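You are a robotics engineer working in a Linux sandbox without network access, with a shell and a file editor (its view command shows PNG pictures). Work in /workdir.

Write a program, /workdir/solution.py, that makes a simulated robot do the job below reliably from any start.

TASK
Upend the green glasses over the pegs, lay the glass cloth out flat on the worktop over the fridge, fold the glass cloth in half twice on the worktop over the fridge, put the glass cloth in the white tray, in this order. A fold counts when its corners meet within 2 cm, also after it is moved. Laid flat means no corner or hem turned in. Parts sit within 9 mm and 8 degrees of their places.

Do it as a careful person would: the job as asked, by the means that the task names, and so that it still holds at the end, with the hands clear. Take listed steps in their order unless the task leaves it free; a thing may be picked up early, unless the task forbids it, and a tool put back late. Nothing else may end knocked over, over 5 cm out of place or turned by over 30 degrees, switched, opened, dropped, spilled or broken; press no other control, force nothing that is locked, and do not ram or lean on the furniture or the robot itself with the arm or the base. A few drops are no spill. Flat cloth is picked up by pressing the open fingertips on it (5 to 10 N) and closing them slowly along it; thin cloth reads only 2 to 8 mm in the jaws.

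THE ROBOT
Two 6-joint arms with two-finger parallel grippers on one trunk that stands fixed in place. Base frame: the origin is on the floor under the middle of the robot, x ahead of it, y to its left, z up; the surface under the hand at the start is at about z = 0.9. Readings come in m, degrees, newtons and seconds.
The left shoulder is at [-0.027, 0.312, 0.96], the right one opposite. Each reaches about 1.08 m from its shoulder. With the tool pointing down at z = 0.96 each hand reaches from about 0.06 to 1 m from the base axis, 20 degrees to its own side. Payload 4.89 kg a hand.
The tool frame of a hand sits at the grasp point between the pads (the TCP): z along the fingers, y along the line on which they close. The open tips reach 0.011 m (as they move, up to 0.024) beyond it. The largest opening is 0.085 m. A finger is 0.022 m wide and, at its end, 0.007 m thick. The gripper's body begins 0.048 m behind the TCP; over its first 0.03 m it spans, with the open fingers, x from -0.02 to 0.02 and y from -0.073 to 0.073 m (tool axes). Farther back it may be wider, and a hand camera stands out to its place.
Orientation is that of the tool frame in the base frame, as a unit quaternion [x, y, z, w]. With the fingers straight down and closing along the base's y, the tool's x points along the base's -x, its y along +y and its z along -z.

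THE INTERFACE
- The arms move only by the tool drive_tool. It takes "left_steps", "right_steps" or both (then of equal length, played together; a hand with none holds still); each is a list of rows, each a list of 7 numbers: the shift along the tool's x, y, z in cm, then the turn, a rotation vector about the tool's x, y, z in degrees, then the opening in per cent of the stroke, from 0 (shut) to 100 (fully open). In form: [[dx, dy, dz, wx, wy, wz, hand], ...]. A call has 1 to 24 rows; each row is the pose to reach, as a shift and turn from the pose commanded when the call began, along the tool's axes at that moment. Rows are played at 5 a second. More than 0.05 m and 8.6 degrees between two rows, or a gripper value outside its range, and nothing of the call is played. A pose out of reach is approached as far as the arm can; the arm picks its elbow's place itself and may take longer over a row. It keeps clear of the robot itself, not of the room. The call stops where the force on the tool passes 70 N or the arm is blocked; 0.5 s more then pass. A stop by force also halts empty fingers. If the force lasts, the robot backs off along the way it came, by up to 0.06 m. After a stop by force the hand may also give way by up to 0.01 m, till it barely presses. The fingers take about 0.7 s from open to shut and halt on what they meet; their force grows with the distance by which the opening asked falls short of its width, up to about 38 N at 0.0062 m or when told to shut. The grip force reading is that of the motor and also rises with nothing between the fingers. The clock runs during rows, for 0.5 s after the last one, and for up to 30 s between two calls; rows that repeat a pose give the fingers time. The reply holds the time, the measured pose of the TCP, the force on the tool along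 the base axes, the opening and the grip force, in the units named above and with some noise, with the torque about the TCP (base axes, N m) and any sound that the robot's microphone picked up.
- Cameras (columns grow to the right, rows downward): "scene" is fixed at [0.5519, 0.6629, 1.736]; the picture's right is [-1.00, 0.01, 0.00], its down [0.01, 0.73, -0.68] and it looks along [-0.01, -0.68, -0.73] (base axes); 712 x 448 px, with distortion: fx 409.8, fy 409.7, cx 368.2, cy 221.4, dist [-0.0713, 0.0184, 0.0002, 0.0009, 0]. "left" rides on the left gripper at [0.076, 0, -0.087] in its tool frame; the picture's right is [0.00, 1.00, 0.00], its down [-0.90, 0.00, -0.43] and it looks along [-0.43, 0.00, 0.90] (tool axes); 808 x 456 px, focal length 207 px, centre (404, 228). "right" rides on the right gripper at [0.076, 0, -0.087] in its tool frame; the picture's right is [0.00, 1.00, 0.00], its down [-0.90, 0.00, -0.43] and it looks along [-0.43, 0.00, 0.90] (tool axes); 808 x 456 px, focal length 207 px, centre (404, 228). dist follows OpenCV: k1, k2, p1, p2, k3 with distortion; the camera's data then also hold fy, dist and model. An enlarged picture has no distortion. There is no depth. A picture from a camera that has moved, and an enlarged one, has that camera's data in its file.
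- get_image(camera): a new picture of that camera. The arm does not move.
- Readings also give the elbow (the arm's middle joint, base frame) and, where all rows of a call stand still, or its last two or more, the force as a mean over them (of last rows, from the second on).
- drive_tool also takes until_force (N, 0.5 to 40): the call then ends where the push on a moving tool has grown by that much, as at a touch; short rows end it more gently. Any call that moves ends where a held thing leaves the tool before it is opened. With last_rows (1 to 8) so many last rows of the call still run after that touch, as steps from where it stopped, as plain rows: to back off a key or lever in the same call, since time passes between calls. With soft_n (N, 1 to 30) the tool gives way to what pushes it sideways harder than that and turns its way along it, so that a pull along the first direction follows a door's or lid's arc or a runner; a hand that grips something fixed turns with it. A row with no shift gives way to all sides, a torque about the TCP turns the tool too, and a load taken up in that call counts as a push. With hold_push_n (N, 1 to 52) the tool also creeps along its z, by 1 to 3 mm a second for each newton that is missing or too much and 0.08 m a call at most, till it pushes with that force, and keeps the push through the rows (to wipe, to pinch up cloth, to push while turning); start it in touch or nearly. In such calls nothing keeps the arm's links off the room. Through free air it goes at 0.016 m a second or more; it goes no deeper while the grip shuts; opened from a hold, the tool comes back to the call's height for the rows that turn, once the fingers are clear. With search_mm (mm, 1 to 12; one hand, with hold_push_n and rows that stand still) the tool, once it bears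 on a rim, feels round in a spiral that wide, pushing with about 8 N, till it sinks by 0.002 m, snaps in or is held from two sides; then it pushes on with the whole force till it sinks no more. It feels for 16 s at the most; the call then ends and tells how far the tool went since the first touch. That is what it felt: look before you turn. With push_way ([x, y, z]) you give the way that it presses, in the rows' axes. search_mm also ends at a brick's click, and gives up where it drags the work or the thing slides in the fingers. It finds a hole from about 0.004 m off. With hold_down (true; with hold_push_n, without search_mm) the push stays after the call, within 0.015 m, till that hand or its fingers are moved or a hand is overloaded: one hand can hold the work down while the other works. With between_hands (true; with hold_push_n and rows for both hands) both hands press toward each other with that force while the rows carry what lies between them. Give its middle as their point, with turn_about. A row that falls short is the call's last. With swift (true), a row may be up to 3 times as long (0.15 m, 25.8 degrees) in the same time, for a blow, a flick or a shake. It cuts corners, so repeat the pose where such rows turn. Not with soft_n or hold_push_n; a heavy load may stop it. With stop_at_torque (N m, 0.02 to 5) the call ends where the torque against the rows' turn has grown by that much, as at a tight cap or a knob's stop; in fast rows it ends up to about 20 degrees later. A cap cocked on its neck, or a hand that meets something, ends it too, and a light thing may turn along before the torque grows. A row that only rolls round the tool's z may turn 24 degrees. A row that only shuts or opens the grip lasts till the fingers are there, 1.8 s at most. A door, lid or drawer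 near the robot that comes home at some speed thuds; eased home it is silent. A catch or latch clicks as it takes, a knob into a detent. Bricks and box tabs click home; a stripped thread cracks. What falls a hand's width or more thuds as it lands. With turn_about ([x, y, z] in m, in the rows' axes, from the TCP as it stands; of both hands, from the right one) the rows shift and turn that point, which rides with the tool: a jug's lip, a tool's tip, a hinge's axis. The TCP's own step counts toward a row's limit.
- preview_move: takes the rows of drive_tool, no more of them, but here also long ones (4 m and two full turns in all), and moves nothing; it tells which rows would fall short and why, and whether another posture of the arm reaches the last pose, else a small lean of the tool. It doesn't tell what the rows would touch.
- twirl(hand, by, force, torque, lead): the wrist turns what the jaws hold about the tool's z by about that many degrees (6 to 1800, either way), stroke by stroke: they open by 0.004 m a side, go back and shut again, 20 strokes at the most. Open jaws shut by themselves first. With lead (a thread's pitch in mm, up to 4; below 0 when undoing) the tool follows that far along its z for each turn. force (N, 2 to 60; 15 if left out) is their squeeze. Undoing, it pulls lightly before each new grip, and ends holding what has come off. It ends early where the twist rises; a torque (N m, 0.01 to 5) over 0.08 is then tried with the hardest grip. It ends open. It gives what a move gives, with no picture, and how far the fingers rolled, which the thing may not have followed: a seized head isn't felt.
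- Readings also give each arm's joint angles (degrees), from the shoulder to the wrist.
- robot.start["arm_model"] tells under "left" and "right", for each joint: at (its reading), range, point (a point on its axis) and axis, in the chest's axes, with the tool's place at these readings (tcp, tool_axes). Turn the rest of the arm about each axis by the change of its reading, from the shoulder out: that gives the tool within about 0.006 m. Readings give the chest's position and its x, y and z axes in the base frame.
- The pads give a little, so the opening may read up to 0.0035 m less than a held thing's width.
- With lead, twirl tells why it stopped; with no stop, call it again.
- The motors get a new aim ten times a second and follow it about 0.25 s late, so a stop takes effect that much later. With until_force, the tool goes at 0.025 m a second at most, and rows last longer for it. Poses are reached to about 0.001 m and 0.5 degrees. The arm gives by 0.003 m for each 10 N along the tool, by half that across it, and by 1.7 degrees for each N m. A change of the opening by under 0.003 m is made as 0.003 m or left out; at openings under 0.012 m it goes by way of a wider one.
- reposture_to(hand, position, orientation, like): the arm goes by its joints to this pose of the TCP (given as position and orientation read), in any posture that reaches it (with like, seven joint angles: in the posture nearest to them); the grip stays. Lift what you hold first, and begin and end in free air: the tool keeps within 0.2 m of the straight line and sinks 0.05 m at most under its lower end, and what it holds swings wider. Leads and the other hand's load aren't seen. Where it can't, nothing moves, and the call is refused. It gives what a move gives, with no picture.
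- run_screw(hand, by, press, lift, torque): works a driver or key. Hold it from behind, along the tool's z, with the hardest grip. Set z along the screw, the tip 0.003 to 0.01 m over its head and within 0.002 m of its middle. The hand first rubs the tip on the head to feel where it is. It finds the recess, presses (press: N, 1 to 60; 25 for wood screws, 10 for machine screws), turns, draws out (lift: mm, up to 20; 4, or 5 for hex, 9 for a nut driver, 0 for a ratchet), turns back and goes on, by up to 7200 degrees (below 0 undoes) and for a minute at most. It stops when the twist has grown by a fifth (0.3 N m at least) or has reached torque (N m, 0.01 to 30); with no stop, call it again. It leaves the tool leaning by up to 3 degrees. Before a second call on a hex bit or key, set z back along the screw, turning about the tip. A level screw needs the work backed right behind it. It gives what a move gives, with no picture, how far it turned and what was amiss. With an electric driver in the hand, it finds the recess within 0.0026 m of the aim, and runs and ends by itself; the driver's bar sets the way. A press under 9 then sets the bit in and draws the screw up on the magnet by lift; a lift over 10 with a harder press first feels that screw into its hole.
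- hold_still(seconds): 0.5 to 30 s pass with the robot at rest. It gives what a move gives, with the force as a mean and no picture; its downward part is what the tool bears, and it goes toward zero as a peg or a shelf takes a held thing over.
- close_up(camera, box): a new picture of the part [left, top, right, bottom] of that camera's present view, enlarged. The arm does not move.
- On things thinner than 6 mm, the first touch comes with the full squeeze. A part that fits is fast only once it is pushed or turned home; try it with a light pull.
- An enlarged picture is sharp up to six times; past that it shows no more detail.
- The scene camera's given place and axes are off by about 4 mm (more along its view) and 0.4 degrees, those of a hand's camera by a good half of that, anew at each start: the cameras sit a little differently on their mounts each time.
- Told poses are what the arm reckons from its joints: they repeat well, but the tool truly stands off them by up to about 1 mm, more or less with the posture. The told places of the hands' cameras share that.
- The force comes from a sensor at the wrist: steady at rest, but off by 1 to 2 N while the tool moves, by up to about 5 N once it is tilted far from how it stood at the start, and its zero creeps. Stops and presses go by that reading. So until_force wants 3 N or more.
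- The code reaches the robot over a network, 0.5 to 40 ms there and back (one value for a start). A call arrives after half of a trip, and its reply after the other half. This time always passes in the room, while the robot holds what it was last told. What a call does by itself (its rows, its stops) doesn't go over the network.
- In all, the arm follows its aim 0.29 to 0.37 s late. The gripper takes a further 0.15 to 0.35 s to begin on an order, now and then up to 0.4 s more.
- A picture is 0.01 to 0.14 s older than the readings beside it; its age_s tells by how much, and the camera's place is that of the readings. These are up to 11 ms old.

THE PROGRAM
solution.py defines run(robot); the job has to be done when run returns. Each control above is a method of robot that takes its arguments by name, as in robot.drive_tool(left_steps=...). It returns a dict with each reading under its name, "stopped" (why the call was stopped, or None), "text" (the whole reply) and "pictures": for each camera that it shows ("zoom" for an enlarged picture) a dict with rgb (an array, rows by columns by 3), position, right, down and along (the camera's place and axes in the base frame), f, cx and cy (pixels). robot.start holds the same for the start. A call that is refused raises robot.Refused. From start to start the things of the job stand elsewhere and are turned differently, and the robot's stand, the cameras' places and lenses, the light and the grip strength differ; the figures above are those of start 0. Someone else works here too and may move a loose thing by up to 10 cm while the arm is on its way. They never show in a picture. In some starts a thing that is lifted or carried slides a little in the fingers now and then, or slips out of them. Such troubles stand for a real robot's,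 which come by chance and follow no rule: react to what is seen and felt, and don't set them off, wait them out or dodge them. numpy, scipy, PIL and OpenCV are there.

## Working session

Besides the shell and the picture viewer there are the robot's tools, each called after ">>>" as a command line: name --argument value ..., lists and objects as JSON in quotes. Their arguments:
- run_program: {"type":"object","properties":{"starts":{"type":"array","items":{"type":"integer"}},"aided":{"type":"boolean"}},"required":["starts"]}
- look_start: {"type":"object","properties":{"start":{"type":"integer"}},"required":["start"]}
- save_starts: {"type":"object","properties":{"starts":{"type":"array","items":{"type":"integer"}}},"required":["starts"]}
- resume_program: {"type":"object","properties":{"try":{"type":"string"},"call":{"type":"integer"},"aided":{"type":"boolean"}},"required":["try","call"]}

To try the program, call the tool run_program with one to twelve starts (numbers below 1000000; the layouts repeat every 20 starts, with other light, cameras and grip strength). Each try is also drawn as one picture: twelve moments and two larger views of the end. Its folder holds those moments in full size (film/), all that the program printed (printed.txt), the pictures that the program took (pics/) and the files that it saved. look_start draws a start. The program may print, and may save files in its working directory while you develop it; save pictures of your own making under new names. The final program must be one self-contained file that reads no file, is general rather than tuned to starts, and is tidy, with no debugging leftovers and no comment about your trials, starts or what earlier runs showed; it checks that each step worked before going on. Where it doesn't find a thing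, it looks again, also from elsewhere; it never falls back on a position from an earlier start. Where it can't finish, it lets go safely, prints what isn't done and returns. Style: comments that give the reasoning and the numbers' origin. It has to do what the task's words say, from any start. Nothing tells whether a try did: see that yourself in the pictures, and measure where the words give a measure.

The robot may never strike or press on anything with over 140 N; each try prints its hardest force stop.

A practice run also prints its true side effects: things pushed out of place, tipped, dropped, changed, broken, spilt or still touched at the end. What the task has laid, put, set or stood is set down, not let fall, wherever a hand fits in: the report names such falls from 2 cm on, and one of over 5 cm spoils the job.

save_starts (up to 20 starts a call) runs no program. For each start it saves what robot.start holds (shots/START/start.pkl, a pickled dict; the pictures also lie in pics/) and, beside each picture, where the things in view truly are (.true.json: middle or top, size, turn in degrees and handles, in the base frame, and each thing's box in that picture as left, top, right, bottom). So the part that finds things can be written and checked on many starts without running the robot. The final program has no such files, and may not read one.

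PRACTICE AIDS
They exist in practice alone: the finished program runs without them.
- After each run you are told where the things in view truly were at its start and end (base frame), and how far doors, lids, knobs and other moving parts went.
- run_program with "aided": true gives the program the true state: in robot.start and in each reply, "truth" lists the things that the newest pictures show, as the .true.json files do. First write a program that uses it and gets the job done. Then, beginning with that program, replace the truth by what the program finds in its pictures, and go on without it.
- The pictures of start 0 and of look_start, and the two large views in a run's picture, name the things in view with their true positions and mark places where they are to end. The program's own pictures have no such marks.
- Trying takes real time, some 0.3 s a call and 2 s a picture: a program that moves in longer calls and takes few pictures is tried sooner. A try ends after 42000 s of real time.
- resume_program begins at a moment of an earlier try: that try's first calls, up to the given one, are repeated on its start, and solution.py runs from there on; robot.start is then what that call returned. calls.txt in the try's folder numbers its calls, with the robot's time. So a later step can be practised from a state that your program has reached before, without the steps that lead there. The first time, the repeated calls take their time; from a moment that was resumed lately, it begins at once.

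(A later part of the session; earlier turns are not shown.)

```bash
cd /workdir && sed -n 1,340p src/e_cloth.py
```

```text
# The cloth, measured flat; and where it is worked on: on the worktop over the fridge (x 0.32 to 0.82,
# y -0.24 to 0.36), as far from the peg board's side as the reach of both hands allows.
CLOTH_LENGTH, CLOTH_WIDTH = 0.44, 0.32
HANGING = np.array([0.5, 0.06, 0.36])
WORKTOP = Map((FRONT_EDGE, 0.83), (-0.58, 0.39))
LOOKOUTS = {"left": Pose([0.57, 0.21, 1.26], down()), "right": Pose([0.56, -0.23, 1.25], down())}
OVER_TRAY = Pose([0.47, -0.45, 1.15], down())
ASIDE = Pose([0.45, -0.3, 1.2], down(45))
SURVEY_BOXES = {"left": [104, 0, 604, 282], "right": [204, 0, 704, 282]}

# Two ways to take a corner, as (the hand's turn against the diagonal, depth along it, opening).
# Closed along the diagonal, the jaws raise a pleat from which the cloth hangs smooth, and which they can
# draw out again on the bare worktop. Closed across it, they fold the corner into a little fin and take
# all its layers; the tip stays at the fingers' edge, where it can be placed on other cloth.
PLEAT, BUNCH, PINCH_PUSH = (90, 0.042, 0.052), (0, 0.026, 0.066), 7
VARIANT = {}  # dev
# Empty jaws read 0. A fresh pinch under 1.4 mm has only the hem's rim and will not last.
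HOLDS_CLOTH, GOOD_PINCH = 0.0002, 0.0014
# By the number of layers: how far a hem is made to jut over the worktop's edge for a finger to get under
# it (one layer droops soonest; several never end quite flush), and how far behind it a red line runs.
OVERHANG, RED_LINE = {1: 0.016, 2: 0.019, 4: 0.023}, {1: 0.04, 2: 0.06, 4: None}
# Shut jaws read 0.7 mm and 0.85 mm for each layer; less than this means that some are missing.
THINNEST = {1: 0.001, 2: 0.002, 4: 0.003}
DOUBLED = 0.00215
# The jaws take it 4 mm off that edge and 22 mm inside its corners, pointing 35 degrees forward: more,
# and the elbows fold up.
GRIP_X, GRIP_INSIDE, SCOOP_TILT = FRONT_EDGE - 0.004, 0.022, 35
# Pressed with 9 N, the cloth follows the fingers to within 3 mm.
SHOVE_PUSH, SHOVE_LAG = 9, {1: 0.0, 2: 0.003, 4: 0.003}
# The hands' way round a fold sets where its crease forms. With this much added to its height the upper
# corners land on the lower ones; the hands stop short of there by the slack that runs out when they let go.
BEND, RUN_ON = {1: 0.005, 2: 0.017}, {1: 0.011, 2: 0.025}
SIGNS = {"left": 1, "right": -1}


class Hem:
    """Two hands that hold the ends of an edge and move as one.

    `line` is the heading from the right hand to the left one, `twists` are the hands' yaws against it.
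    """

    def __init__(self, grips, twists, leans=None):
        across = grips["left"] - grips["right"]
        self.middle, self.half = (grips["left"] + grips["right"]) / 2, norm(across) / 2
        self.line = 90 + wrapped(bearing(across) - 90)
        self.twists, self.leans = twists, leans or dict.fromkeys(SIDES, 0.0)

    def poses(self, middle, height, line=90.0, tilt=0.0, half=None):
        """Both hands, with their fingertips this high over the worktop; `tilt` leans them forward for reach."""
        return {side: fingertips_at(at(middle, TABLE + height) + sign * (half or self.half) * heading(line),
                                    spin(Y, -tilt) @ down(line + self.twists[side], self.leans[side]))
                for side, sign in zip(SIDES, (1, -1))}


def by_side(stations):
    return {side: [station[side] for station in stations] for side in stations[0]}


def lower_finger_at(place, R, opening):
    """The pose that puts the tip of a tilted hand's lower pad there."""
    return fingertips_at(place + opening / 2 * R[:, 1] * np.sign(R[2, 1]), R, opening)


class ClothWork:
    """Spreads the cloth, folds it twice and lays it in the tray."""

    def __init__(self, body, tray, posts):
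        self.body, self.tray, self.posts = body, tray, posts
        self.last_held, self.tried = [], []
        self.layers, self.short_end, self.facing = 1, -1, False
        # What was done to it last; the ironings in all, and since it was last draped.
        self.just, self.ironings, self.ironed = None, 0, 0
        self.pulled, self.slant, self.reversals, self.kinked = 0, 0.0, 0, False

    # Looking

    def withdraw(self):
        """Both hands to their lookouts, each turning the way round that leaves the most room."""
        body, options = self.body, []
        for turns in itertools.product((0, 180), repeat=2):
            ways = {}
            for side, turn in zip(SIDES, turns):
                raised = body.aim[side].shifted(max(0.0, TABLE + 0.14 - body.aim[side].p[2]) * Z)
                halfway = raised.toward(LOOKOUTS[side], 0.5)
                ways[side] = [raised, Pose(halfway.p, spin(Z, turn) @ halfway.R), LOOKOUTS[side]]
            options.append((min(body.room(ways, 0.03, self.posts), 0.01) - sum(turns) * 1e-5, len(options), ways))
        body.opening.update(left=0.0, right=0.0)
        body.go(**max(options)[2])

    def survey(self):
        """Look at the worktop with both hands' cameras, if need be from other places; None if no cloth is seen on it."""
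        body = self.body
        self.withdraw()
        if any(map(self.holds, SIDES)):
            raise Trouble("the cloth has caught on a finger")
        for shift in ((0, 0, 0), (0.1, -0.1, 0), (-0.08, -0.16, -0.03)):
            if any(shift):
                body.go(**{side: LOOKOUTS[side].shifted(shift) for side in SIDES})
            pictures = [body.look(side, SURVEY_BOXES[side]) for side in SIDES]
            self.tray = find_tray(pictures[1:], self.tray)
            if self.tray is None:
                continue
            outline = pale_outline(pictures, WORKTOP, self.tray.covers(WORKTOP.xy, 0.035))
            if outline is not None:
                dev_sheet(body, Sheet(outline, pictures))  # dev
                return Sheet(outline, pictures)
        return None

    def curls_up(self, sheet):
        """Whether a near corner stands up by more than three times the 4 mm that the cameras' errors make."""
        return sheet.curl([sheet.pictures[0], self.body.look("right", [364, 0, 808, 250])]) > 0.012

    def sharpened(self, corner, pictures, reach):
        """The corner with its tip as near pictures show it, or None if it is not within reach of its old place."""
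        area = Map.around(corner.p + 0.02 * corner.inward, reach + 0.05)
        outline = pale_outline(pictures, area, self.tray.covers(area.xy, 0.012))
        if outline is None:
            return None
        seen = outline[np.argmin(outline @ corner.inward + (np.linalg.norm(outline - corner.p, axis=1) > reach))]
        print("   tip", mm(corner.p), mm(seen))  # dev
        return corner.moved(seen) if norm(seen - corner.p) < reach - 0.003 else None

    # Gripping

    @staticmethod
    def approach(corner, yaw, grip):
        """Two places to look at a corner from, far enough apart to tell glare from cloth, and the way down on it."""
        _, depth, opening = grip
        return [fingertips_at(at(corner.p + inside * corner.inward, TABLE + height), down(yaw), opening)
                for inside, height in ((depth - 0.05, 0.14), (depth + 0.006, 0.085), (depth, 0.025), (depth, 0.006))]

    def pinch(self, corners, yaws, grip):
        """Look at the corners from close by, then press the open fingers down and close them slowly."""
        body = self.body
        self.tried += [corner.p for corner in corners.values()]
        for wider in (0, 0.012, 0.006):
            # Cloth that slid under the fingers rises more readily between wider ones.
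            wide = (grip[0], grip[1] + wider / 2, grip[2] + wider)
            opening = wide[2]
            pictures = {side: [] for side in corners}
            body.opening.update(dict.fromkeys(corners, opening))
            for station in (0, 1):
                body.go(**{side: self.approach(corner, yaws[side], wide)[station] for side, corner in corners.items()})
                for side in corners:
                    pictures[side].insert(0, body.look(side))
            seen = {side: self.sharpened(corner, pictures[side], 0.04) for side, corner in corners.items()}
            if None in seen.values():
                raise Trouble("a corner of the cloth is not where it was")
            corners = seen
            body.go(**{side: self.approach(corner, yaws[side], wide)[2:] for side, corner in corners.items()})
            self.work_jaws(corners, [opening] * 4 + [*np.arange(opening - 0.006, 0.011, -0.006), 0, 0], PINCH_PUSH)
            dev(body, "pinched")  # dev
            corners = {side: corner for side, corner in corners.items() if body.width(side) < GOOD_PINCH}
            if not corners:
                return
            self.work_jaws(corners, np.linspace(0.012, opening, 6), 3)
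            body.go(**{side: body.aim[side].shifted(0.06 * Z) for side in corners})
        raise Trouble("the fingers do not catch the cloth")

    def hopeless(self, corner):
        """Whether two tries at this place have come to nothing."""
        return sum(norm(corner.p - place) < 0.015 for place in self.tried) >= 2

    def work_jaws(self, sides, openings, push=None):
        """Move the jaws while the fingertips stay at their height, or keep pressing with `push`."""
        body = self.body
        tracks = {side: [(body.aim[side].back(tip(opening) - tip(body.opening[side])), opening) for opening in openings]
                  for side in sides}
        stopped = body.play(tracks, **({"hold_push_n": push} if push else {}))
        if stopped:
            raise Trouble(stopped)

    def holds(self, side):
        return self.body.opening[side] == 0 and HOLDS_CLOTH < self.body.width(side) < 0.025

    def check_hold(self):
        if not all(map(self.holds, SIDES)):
            raise Trouble("the cloth is not in the fingers")

    def carry(self, stations, step=0.03):
        self.body.go(step=step, **by_side(stations))
        self.check_hold()

    def stretch(self, hem, middle, height, longest, tilt=0.0):
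        """Part the hands till the edge pulls; ease it by the 3 mm that each hand runs on after that."""
        body = self.body
        body.play(body.tracks(by_side([hem.poses(middle, height, tilt=tilt, half=longest / 2)]), 0.0022), until_force=3)
        self.check_hold()
        hem.half = norm(body.fingertips("left") - body.fingertips("right")) / 2 - 0.003
        print("   span", round(2 * hem.half, 3), body.force("left"), body.force("right"))  # dev

    def let_go(self, opening=0.045):
        self.work_jaws(SIDES, [*np.linspace(0.012, opening, 4), opening, opening])
        self.body.go(step=0.025, **{side: self.body.aim[side].shifted(0.07 * Z) for side in SIDES})

    # Laying out flat

    def slide(self, sheet):
        """Press on the heap and draw it toward the worktop's middle: the corners that trail behind come open.

        The fingers press a little behind its middle, so as to take the whole of it along. Beyond about
        0.24 m, half the cloth's diagonal, the corners would be drawn together again.
        """
        body, shift = self.body, np.array([0.49, 0.04]) - sheet.middle
        way, far = unit(shift), min(norm(shift), 0.24)
        start = sheet.middle - 0.036 * way + (0.05, 0)
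        R = down(90 + wrapped(2 * (bearing(way) - 90)) / 2)
        body.opening["right"] = STROKE
        body.go(left=WAITING["left"],
                right=[fingertips_at(at(start, TABLE + up), R, STROKE) for up in (0.17, 0.025)])
        lengths = [0] * 7 + [*np.linspace(0.02, far, 12), far]
        body.play({"right": [(body.aim["right"].shifted(length * at(way, 0)), STROKE) for length in lengths]}, hold_push_n=3)

    def plan_hold(self, pairs, grip):
        """Of the ways to take a pair of corners, hang the cloth from them and drape it, the best one that has room.

        pairs holds (merit, a, b), where a's first edge leads to b.
        """
        options = []
        for (merit, a, b), left_holds_a, flips in itertools.product(pairs, (True, False), itertools.product((0, 180), repeat=2)):
            turn = abs(wrapped(bearing(a.p - b.p) + (-90 if left_holds_a else 90)))
            if turn < 120:
                # With its camera outside the corner a hand sees the tip best.
                options.append((merit - sum(flips) / 900 - turn / 400, a, b, left_holds_a, flips))
        for _, a, b, left_holds_a, flips in sorted(options, key=lambda option: -option[0]):
            corners = dict(zip(SIDES, (a, b) if left_holds_a else (b, a)))
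            yaws = {side: wrapped(corners[side].heading + grip[0] + flip) for side, flip in zip(SIDES, flips)}
            hem = Hem({side: corner.p + grip[1] * corner.inward for side, corner in corners.items()}, {})
            if hem.half < 0.07:
                continue
            for side, corner, back in zip(SIDES, corners.values(), (180, 0)):
                hem.twists[side] = yaws[side] - hem.line - wrapped(corner.edge(corner is a) + back - hem.line)
            rise = [hem.poses(hem.middle + share * (HANGING[:2] - hem.middle), up * HANGING[2], hem.line + turn * (90 - hem.line))
                    for share, up, turn in ((0, 0.17, 0), (0.5, 0.45, 0.1), (0.8, 0.72, 0.55), (1, 1, 1))]
            onward = by_side(rise + self.draping(hem, 0.175)[::3])
            ways = {side: self.approach(corners[side], yaws[side], grip)[::3] + onward[side] for side in SIDES}
            room = self.body.room(ways, grip[2], self.posts)
            if room > 0.012 and self.body.in_reach(ways, grip[2]):
                print("   option", left_holds_a, flips, round(hem.line), round(room, 3))  # dev
                return corners, yaws, hem, rise
        return None

    def open_pairs(self, sheet):
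        """Pairs of open corners with their merits; those that seem to share an edge come first."""
        pairs = []
        for a, b in itertools.permutations([c for c in sheet.corners if c.free > 0.03 and not self.hopeless(c)], 2):
            way = unit(b.p - a.p)
            facing = heading(a.edge(True))[:2] @ way - heading(b.edge(False))[:2] @ way
            # Neighbours are mirror images of each other. A long edge leaves less to hang, and what
            # is still amiss lies along the edge that was not held last.
            near = norm(b.p - a.p) < 0.025 + (CLOTH_LENGTH if a.long_first else CLOTH_WIDTH)
            apart = not (near and facing > (1.85 if a.long_first == b.long_first else -0.5))
            again = sum(norm(corner.p - place) < 0.08 for corner in (a, b) for place in self.last_held)
            pairs.append((facing + a.long_first + 40 * min(a.free, b.free, 0.06) - 0.7 * again - 10 * apart, a, b))
        return pairs

    def far_ends(self, sheet):
        """Pairs of spurs far apart. Hung from any two corners, even opposite ones, the cloth bares the other two."""
        spurs = [spur for spur in sheet.spurs() if not self.hopeless(spur)]
        worth = {spur: 4 * (spur.free - 0.03) + 0.2 * any(norm(spur.p - corner.p) < 0.02 for corner in sheet.corners)
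                 - 0.15 * any(norm(spur.p - place) < 0.08 for place in self.last_held) for spur in spurs}
        return [(10 * (norm(b.p - a.p) + worth[a] + worth[b]), a, b) for a, b in itertools.combinations(spurs, 2)
                if norm(b.p - a.p) + worth[a] + worth[b] > 0.25]

    @staticmethod
    def draping(hem, half):
        """The way on which the hanging cloth is laid toward the robot; the span tells which edge is held.

        A hem that lands curled under stays so, for cloth clings to cloth; so it is first drawn along
        while it barely touches, and then laid down at 45 degrees.
        """
        start, y, drop, lean = (0.69, HANGING[1], CLOTH_WIDTH, 20) if half > 0.15 else (0.73, 0.1, CLOTH_LENGTH, 42)
        return [hem.poses((x, y), up, tilt=tilt, half=half) for x, up, tilt in (
            (start, drop, lean), (start - 0.1, drop - 0.08, lean / 2), (0.395, 0.05, 0), (0.35, 0.008, 0))]

    def spread(self, pairs, grip):
        """Hang the cloth from two corners and drape it over the worktop. False if no pair has room."""
        plan = self.plan_hold(pairs, grip)
        if plan is None:
            return False
        corners, yaws, hem, rise = plan
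        self.pinch(corners, yaws, grip)
        self.carry(rise)
        self.stretch(hem, HANGING[:2], HANGING[2], 0.5)
        dev(self.body, "hang")  # dev
        self.carry(self.draping(hem, hem.half))
        dev(self.body, "laid")  # dev
        self.last_held = [self.body.fingertips(side)[:2] for side in SIDES]
        self.let_go()
        return True

    @staticmethod
    def trail(side, yaw):
        """The ways on which one hand draws the hanging cloth out along the worktop, while the other keeps aside."""
        sign, other = SIGNS[side], SIDES[side == "left"]
        R = down(wrapped(180 * round((yaw + 90 * sign) / 180) - 90 * sign))
        return {side: [fingertips_at(at(xy, TABLE + height), R) for xy, height in (((0.45, -0.08 * sign), 0.4), ((0.5, 0.29 * sign), 0.007))],
                other: [WAITING[other]]}

    def lay_trail(self, side):
        ways = self.trail(side, bearing(-self.body.aim[side].R[:, 0]))
        self.body.go(**{other: way for other, way in ways.items() if other != side})
        self.body.go(**{side: ways[side]})
        self.last_held = [self.body.fingertips(side)[:2]]
        self.work_jaws([side], np.linspace(0.012, 0.045, 5))

    def draw_out(self, sheet):
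        """Lift a heap by one spur and trail it out: what hangs lowest is always a corner."""
        for spur, side, flip in itertools.product(sheet.spurs(), SIDES, (0, 180)):
            yaw = wrapped(spur.heading + flip)
            ways, lift = self.trail(side, yaw), fingertips_at(at(spur.p, TABLE + 0.15), down(yaw))
            ways[side][:0] = self.approach(spur, yaw, BUNCH)[::3] + [lift]
            if not self.hopeless(spur) and self.body.room(ways, BUNCH[2], self.posts) > 0.012:
                self.body.go(**{other: way for other, way in ways.items() if other != side})
                self.pinch({side: spur}, {side: yaw}, BUNCH)
                self.body.go(**{side: lift})
                return self.lay_trail(side)
        self.slide(sheet)

    def put_down(self):
        """After a mishap: lay down whatever the hands still hold, and let go."""
        body = self.body
        body.note(body.robot.hold_still(seconds=0.5))
        holding = [side for side in SIDES if self.holds(side)]
        if any(body.fingertips(side)[2] > TABLE + 0.03 or body.fingertips(side)[1] < -0.33 for side in holding):
            middle = np.mean([body.fingertips(side) for side in SIDES], 0)
            shifts = max(0.0, TABLE + 0.3 - middle[2]) * Z, np.array([0.5, 0.03, TABLE + 0.33]) - middle
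            body.play(body.tracks({side: [body.aim[side].shifted(shift) for shift in shifts] for side in SIDES}))
            body.jaws(**{side: 0.03 for side in SIDES if side != holding[0]})
            self.lay_trail(holding[0])
        body.jaws(**{side: max(body.opening[side], 0.03) for side in SIDES})

    def draw_in(self, sheet):
        """Draw cloth that hangs over the front edge back onto the worktop, by its far end: pushed, it would ruck up."""
        place = np.maximum(sheet.far_hold(), (FRONT_EDGE + 0.055, SIDE_WALL))
        side = "left" if place[1] > 0 else "right"
        self.shove({side: (place, -90 * SIGNS[side])}, place, [(place + (0.06, 0), 0)])
```

```bash
cd /workdir && sed -n 340,664p src/e_cloth.py
```

```text
    def iron(self, sheet):
        """Press by the far hem, push all the rest over the front edge and draw it back.

        Pleats and turned-in corners drop open as they hang. The hands press throughout: on its own, a
        cloth that overhangs by half slides off.
        """
        far = {"left": sheet.ends[3].p, "right": sheet.ends[2].p}
        x, y = (0.67, HANGING[1]) if norm(far["left"] - far["right"]) > 0.35 else (0.78, 0.1)
        self.shove_hem(far, -0.08, [(FRONT_EDGE + 0.145, y)] * 2 + [(x, y)])
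        self.just, self.ironings, self.ironed = "ironed", self.ironings + 1, self.ironed + 1

    def pull_square(self, sheet):
        """Draw the shorter diagonal out. The weave keeps a slant, and a slanted cloth's corners cannot all meet.

        The first 4 mm of a pull only make the cloth taut; then each millimetre of slant takes 0.65 mm.
        """
        self.slant = self.slant or sheet.slant()
        ends = (sheet.ends[0], sheet.ends[2]) if sheet.slant() > 0 else (sheet.ends[3], sheet.ends[1])
        pull = (0.004 + 0.65 * min(abs(sheet.slant()), 0.02)) / 2 * at(unit(ends[0].p - ends[1].p), 0)
        self.press({side: (end.p + 0.075 * end.inward, sheet.yaw - 90 * SIGNS[side]) for side, end in zip(SIDES, ends)})
        self.rub({side: [self.body.aim[side].shifted(sign * share * pull) for share in np.minimum(np.arange(1, 10) / 6, 1)]
                  for side, sign in SIGNS.items()})
        self.lift_off(SIDES)

    def flatten(self, sheet):
        """One step toward a cloth that lies flat with a long hem in front."""
        self.pulled, self.slant = 0, 0.0
        if sheet.middle[1] < -0.15 or sheet.outline[:, 1].min() < -0.33:
            self.slide(sheet)
        elif self.just == "draped" and sheet.share > 0.5 and min(sheet.sides) > 0.12:
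            self.iron(sheet)
        elif sheet.overhangs:
            self.draw_in(sheet)
        elif sheet.share > 0.86 and self.ironed < 3:
            # Each ironing leaves out the far hem, so the cloth is turned by two quarters before the next.
            if sheet.width > sheet.depth and self.just != "ironed":
                self.iron(sheet)
            else:
                self.turn(sheet, -90, 0.1)
        elif self.spread(self.open_pairs(sheet), PLEAT) or self.spread(self.far_ends(sheet), BUNCH):
            # A large flap under the cloth is only freed by hanging it afresh.
            self.just, self.ironed = "draped", 0
        else:
            self.draw_out(sheet)

    # Shoving

    def press(self, presses):
        """Let the open hands sink on the cloth till they bear on it; presses holds each one's place and yaw."""
        body = self.body
        if min(xy[0] for xy, _ in presses.values()) < FRONT_EDGE + 0.05:
            raise Trouble("a finger would miss the worktop")
        body.opening.update(dict.fromkeys(presses, STROKE))
        body.go(**{side: [fingertips_at(at(xy, TABLE + up), down(yaw), STROKE) for up in (0.07, 0.014)]
                   for side, (xy, yaw) in presses.items()})
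        for _ in range(3):
            self.work_jaws(presses, [STROKE] * 6, SHOVE_PUSH)
            if all(body.force(side)[2] > SHOVE_PUSH / 2 for side in presses):
                return
        raise Trouble("the fingers do not reach the cloth")

    def rub(self, ways):
        stopped = self.body.play({side: [(pose, STROKE) for pose in way] for side, way in ways.items()}, hold_push_n=SHOVE_PUSH)
        if stopped:
            raise Trouble(stopped)

    def lift_off(self, sides):
        dev(self.body, "shoved")  # dev
        self.body.go(**{side: self.body.aim[side].shifted(0.07 * Z) for side in sides})

    def shove(self, presses, pivot, way):
        """Press open fingertips on the cloth and slide it: its layers cling together better than to the wood.

        `way` lists where the cloth's point `pivot` goes, and its turn there.
        """
        def hands(place, turn):
            R = spin(Z, turn)
            return {side: fingertips_at(at(place, self.body.fingertips(side)[2]) + R @ at(xy - pivot, 0), R @ down(yaw), STROKE)
                    for side, (xy, yaw) in presses.items()}

        self.press(presses)
        steps = [np.r_[pivot, 0.0]]
        for place, turn in way:
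            change = np.r_[place, turn] - steps[-1]
            count = math.ceil(max(norm(change[:2]) / 0.012, abs(change[2]) / (10 - 2.5 * len(presses)), 2))
            steps += list(steps[-1] + np.linspace(0, change, count + 1)[1:])
        for part in np.array_split(steps[1:] + steps[-1:], math.ceil(len(steps) / 24)):
            self.rub(by_side([hands(step[:2], step[2]) for step in part]))
        self.lift_off(presses)

    def shove_hem(self, ends, ahead, goals):
        """Press this far ahead of a hem, which runs from ends["right"] to ends["left"]; slide its middle to the goals, square."""
        middle, across = (ends["left"] + ends["right"]) / 2, ends["left"] - ends["right"]
        line, half = bearing(across), norm(across) / 2
        inside = middle + ahead * heading(line - 90)[:2]
        if half > 0.13:
            presses = {side: (inside + sign * (half - 0.06) * unit(across), line + 90 + 90 * sign) for side, sign in SIGNS.items()}
        else:
            presses = {"left": (inside, line - 90)}
            self.body.go(right=ASIDE)
        self.shove(presses, middle, [(goal, wrapped(90 - line)) for goal in goals])

    def jut(self, ends, goal, leans, line):
        """Shove the near hem's middle to the goal, over the worktop's edge; gives its ends, and the cameras' errors along x."""
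        body, half = self.body, norm(ends["left"] - ends["right"]) / 2
        for _ in range(3):
            way = goal - (ends["left"] + ends["right"]) / 2
            self.shove_hem(ends, 0.09, [goal + SHOVE_LAG[self.layers] * unit(way)])
            body.go(**{side: fingertips_at(at((FRONT_EDGE + 0.005, goal[1] + sign * (half - GRIP_INSIDE)), TABLE + 0.08),
                                           down(-90 * sign, max(leans[side], 0)), STROKE) for side, sign in SIGNS.items()})
            seen = {side: find_overhang(body.look(side, [204, 60, 604, 286]), goal + (0, sign * half), sign, line)
                    for side, sign in SIGNS.items()}
            if None in seen.values():
                raise Trouble("the hem does not lie over the worktop's edge")
            ends, errors = [{side: seen[side][i] for side in SIDES} for i in (0, 1)]
            dev(body, f"edge {mm(errors.values())} {mm(ends['left'])} {mm(ends['right'])}")  # dev
            if all(-0.012 < x < 0.005 and abs(abs(y) - half) < 0.02 for x, y in (end - goal for end in ends.values())):
                break
        return ends, errors

    # Folding

    def scoop(self, ends, leans):
        """Take the jutting hem by its faces at both ends; None if the jaws have missed a layer."""
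        body = self.body
        grips = {side: np.array([GRIP_X, ends[side][1] - sign * GRIP_INSIDE]) for side, sign in SIGNS.items()}
        hem = Hem(grips, {"left": -180, "right": 0}, leans)
        axes = {side: pose.R for side, pose in hem.poses(hem.middle, 0, tilt=SCOOP_TILT).items()}
        # A drooping corner would be tucked in from below, so a wide hem is lifted farther in and followed outward.
        inward = 0.045 if hem.half > 0.15 else 0.0

        def fingers(back, up, inside=0.0, opening=STROKE):
            return {side: lower_finger_at(at(grips[side] - (back, sign * inside), TABLE + up), axes[side], opening)
                    for side, sign in SIGNS.items()}

        # The lower fingers sink in front of the hem, go under it and lift it.
        body.go(**by_side([fingers(0.035, 0.025, inward), fingers(0.035, -0.01, inward)]))
        body.go(step=0.012, **by_side([fingers(0.025, -0.031, inward), fingers(0.002, -0.031, inward)]))
        body.go(step=0.006, **by_side([fingers(0.001, 0, inward), fingers(0.001, 0), fingers(0, 0.004)]))
        openings = [*np.arange(STROKE - 0.008, 0.012, -0.008), 0, 0, 0]
        body.play({side: [(fingers(0, 0.004, 0, opening)[side], opening) for opening in openings] for side in SIDES})
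        dev(body, "scooped")  # dev
        if min(map(body.width, SIDES)) > THINNEST[self.layers]:
            return hem
        self.slip_out(0.05, (-0.03, 0, 0))
        return None

    def take_hem(self, sheet, y, leans):
        """Shove the near hem over the worktop's edge at y, take it and draw it taut; also gives what `jut` gives."""
        ends, line = sheet.near_ends(), RED_LINE[self.layers] and sheet.red_line(RED_LINE[self.layers])
        print("   line", line)  # dev
        for more in (0, 0.004, 0.008):
            self.body.opening.update(left=STROKE, right=STROKE)
            ends, errors = self.jut(ends, np.array([FRONT_EDGE - OVERHANG[self.layers] - more, y]), leans, line)
            hem = self.scoop(ends, leans)
            if hem:
                self.carry([hem.poses(hem.middle + (0.015, 0), 0.04, tilt=20)], 0.02)
                self.stretch(hem, hem.middle + (0.015, 0), 0.04, 2 * hem.half + 0.06, 20)
                return hem, ends, errors
        raise Trouble("the jaws do not get all the cloth's layers")

    def slip_out(self, opening, by):
        """Open with the lower finger at rest, and draw the fingers out from under the hem: `by` is ahead, outward and up."""
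        body = self.body
        lower = {side: body.aim[side].back(-tip(0)) for side in SIDES}
        body.play({side: [(lower_finger_at(pose.p, pose.R, opening), opening)] * 3 for side, pose in lower.items()})
        body.go(step=0.008, **{side: body.aim[side].shifted(np.multiply(by, (1, sign, 1))) for side, sign in SIGNS.items()})
        body.go(**{side: body.aim[side].shifted(0.08 * Z) for side in SIDES})

    def fold(self, sheet):
        """Bring the near hem over the top onto the far one."""
        body, layers, width, half = self.body, self.layers, sheet.width, sheet.depth / 2
        # A wide hem has to lie about the robot's middle, for the elbows' sake.
        leans = dict.fromkeys(SIDES, -8 if width > 0.35 else 0 if width > 0.2 else 12)
        hem, ends, errors = self.take_hem(sheet, 0.085 - 0.16 * width, leans)
        if layers == 1 and self.reversals < 2 and max(map(body.width, SIDES)) > DOUBLED:
            self.ironed, self.kinked = 0, True
            self.slip_out(0.05, (-0.03, 0, 0))
            raise Trouble("a corner is doubled over in the jaws")
        # The hands go round the crease-to-be, each on a spoke as long as the upper half that is not in its
        # jaws. With the crease drawn back to x = 0.37, they end in reach.
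        crease, line = np.array([0.37, hem.middle[1]]), 90.0
        spokes = {side: half + BEND[layers] - (GRIP_X - ends[side][0]) for side in SIDES}

        def over(ahead, up, tilt, short=0.0, height=0.0):
            forward = heading(line - 90)
            return {side: pose.shifted(spokes[side] * (ahead * forward + up * Z) - short * forward)
                    for side, pose in hem.poses(crease, height, line, tilt).items()}

        self.carry([over(-0.78, 0.49, 5)], 0.015)
        dev(body, "drawn")  # dev
        self.carry([over(-0.38, 0.735, 8), over(0.04, 1, 0)], 0.02)
        lying = {}
        for side, sign in SIGNS.items():
            guess = Corner(crease + (0.93 * half, sign * width / 2), -135 * sign)
            lying[side] = self.sharpened(guess, [body.look_at(side, guess.p)], 0.06) or self.sharpened(guess, [body.look(side)], 0.1)
        if None in lying.values():
            raise Trouble("the far corners are not in sight")
        left, right = [lying[side].p - (errors[side], 0) for side in SIDES]
        line, across = bearing(left - right), unit(left - right)
        if layers == 1:
            # The weave keeps some 7 mm of slant. Chasing it in full would twist the lower half round; left as it
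            # is, it makes the upper layer short at one end, which the second fold makes up for.
            aside = (left + right - 2 * crease) / 2 @ across
            self.short_end = 1 if self.slant + aside > 0 else -1
            aside = -0.4 * aside - 0.003 * self.short_end
        else:
            # The loose corners show where the side is; at the other side the first crease's roll blurs it.
            aside = self.short_end * (norm(left - right) / 2 - GRIP_INSIDE - hem.half + 0.002)
        print("   aside", round(1000 * aside), self.short_end)  # dev
        crease = (left + right) / 2 - half * heading(line - 90)[:2] + aside * across
        dev(body, "apex")  # dev
        short = RUN_ON[layers]
        self.carry([over(0.32, 0.7, -15), over(1, 0, -35, short + 0.005, 0.04)], 0.02)
        # The first crease is a roll up to 15 mm high; a finger that brushes it drags the layers along.
        low, roll = over(1, 0, -45, short, 0.009 + 0.003 * layers), SIDES[self.short_end > 0]
        self.carry([{**low, roll: low[roll].shifted(0.012 * (layers - 1) * Z)}], 0.01)
        dev(body, "down")  # dev
        self.slip_out(0.024, (0.012, 0.038, 0.008))
        dev(body, "released")  # dev

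    def turn(self, sheet, degrees, y):
        """Turn the cloth on the worktop, by a quarter or a half, so that it ends square and clear of the front edge."""
        half, axis = max(sheet.sides) / 2, sheet.yaw + (90 if sheet.width > sheet.depth else 0)
        self.just = "turned"
        if half > 0.14:
            # The left hand takes the end that is on the left before the turn, or will be after it.
            arm = (half - 0.065) * heading(axis if sheet.width > sheet.depth else axis + 180)[:2]
            presses = {side: (sheet.middle + sign * arm, axis - 180 * (degrees > 0)) for side, sign in SIGNS.items()}
        else:
            presses = {"left": (sheet.middle, axis - 90)}
            self.body.go(right=ASIDE)
        self.shove(presses, sheet.middle, [((max(FRONT_EDGE + half + 0.025, 0.45), y), degrees - sheet.yaw)])

    # Into the tray

    def put_in_tray(self, sheet):
        """Carry the packet by the edge with its loose corners, and lay it in from the tray's far end.

        The wall is right beside the tray, so both hands lean away from it.
        """
        body, free = self.body, max(sheet.sides) - 0.019
        hem = self.take_hem(sheet, -0.06, {"left": 24, "right": 0})[0]

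        def over(ahead, up, tilt):
            place = self.tray.middle + (ahead - free / 2 + 0.019, 0.008) @ self.tray.axes
            return hem.poses(place, up, 90 + self.tray.yaw, tilt)

        self.carry([hem.poses(hem.middle + (0.05, 0), 0.13, tilt=15), hem.poses(hem.middle + (0.15, -0.03), free + 0.06, tilt=15)])
        dev(body, "hanging")  # dev
        hem.leans = {"left": 40, "right": -27}
        self.carry([hem.poses((0.52, -0.27), free + 0.06, tilt=25)])
        self.tray = find_tray([body.look("right")], self.tray)
        print("   tray", mm(self.tray.middle))  # dev
        self.carry([over(free + 0.012, free + 0.055, 35)])
        dev(body, "over")  # dev
        self.carry([over(free + 0.012, free + 0.02, 35), over(0.68 * free, 0.7 * free, 35), over(0.06, 0.06, 25)], 0.02)
        dev(body, "sinking")  # dev
        # Drawn along low down for the last 2 cm, it ends where the hands do, wherever it touched down.
        self.carry([over(0.024, 0.022, 20), over(0.001, 0.016, 20)], 0.01)
        dev(body, "laid")  # dev
        self.slip_out(0.03, (-0.018, 0, 0.016))
        body.go(left=[body.aim["left"].shifted([0, 0.2, 0.1]), Pose([0.45, 0.15, 1.2], down())])
        body.go(right=Pose([0.5, -0.4, 1.15], down(60)))
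        dev(body, "end")  # dev

    def lies_in_tray(self):
        self.body.go(right=OVER_TRAY)
        picture = self.body.look("right", [164, 20, 644, 291])
        self.tray = find_tray([picture], self.tray)
        return self.tray is not None and cloth_in(self.tray, picture)

    def step(self, sheet):
        """Do the next thing that the cloth's state calls for; True once it lies in the tray."""
        wide = sheet.width > sheet.depth
        if self.layers > 1 and sheet.overhangs:
            self.draw_in(sheet)
        elif self.layers > 1 and not sheet.is_folded(self.layers):
            say("fold spoilt", self.layers, mm(sheet.sides), round(sheet.area / 0.1408, 3))  # dev
            self.layers, self.ironed, self.facing = 1, 0, False
        elif self.layers == 1 and not (wide and sheet.is_flat(self.ironings)):
            self.flatten(sheet)
        elif self.layers == 1 and not self.pulled and self.reversals < 2 and (self.kinked or self.curls_up(sheet)):
            # A kinked corner flops over when it is scooped up; under the fold it does no harm.
            say("   reversed")  # dev
            self.reversals, self.kinked, self.ironed = self.reversals + 1, False, 0
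            self.turn(sheet, -90, 0.1)
        elif self.layers == 1 and self.pulled < 2 and abs(sheet.slant()) > 0.005:
            self.pulled += 1
            self.pull_square(sheet)
        elif self.layers == 2 and wide:
            # The end where the upper layer is short comes to the front: inside the bend that layer gains 9 mm.
            self.turn(sheet, 90 * self.short_end, 0.06 + 0.02 * (self.short_end > 0))
        elif self.layers < 4:
            print("== fold%d" % self.layers)  # dev
            self.fold(sheet)
            self.layers *= 2
        elif wide or not self.facing:
            print("== tray")  # dev
            # The loose corners lie at the far side after the fold.
            self.turn(sheet, 90 if wide else 180, -0.03)
            self.facing = True
        else:
            self.put_in_tray(sheet)
            return self.lies_in_tray()
        return False

    def finish(self):
        """Look and act in turns till the cloth lies in the tray; an undisturbed job takes about twelve of them."""
        for _ in range(VARIANT.get("turns", 60)):
            try:
                sheet = self.survey()
                if sheet is None:
                    break
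                if self.step(sheet):
                    return
            except Trouble as trouble:
                say("   mishap", str(trouble)[:50], round(self.body.last["time"]))  # dev
                self.just = None
                self.put_down()
        else:
            raise Trouble("the cloth does not come right")
        if self.layers < 4 or not self.lies_in_tray():
            raise Trouble("the cloth or the tray is not in sight")
```

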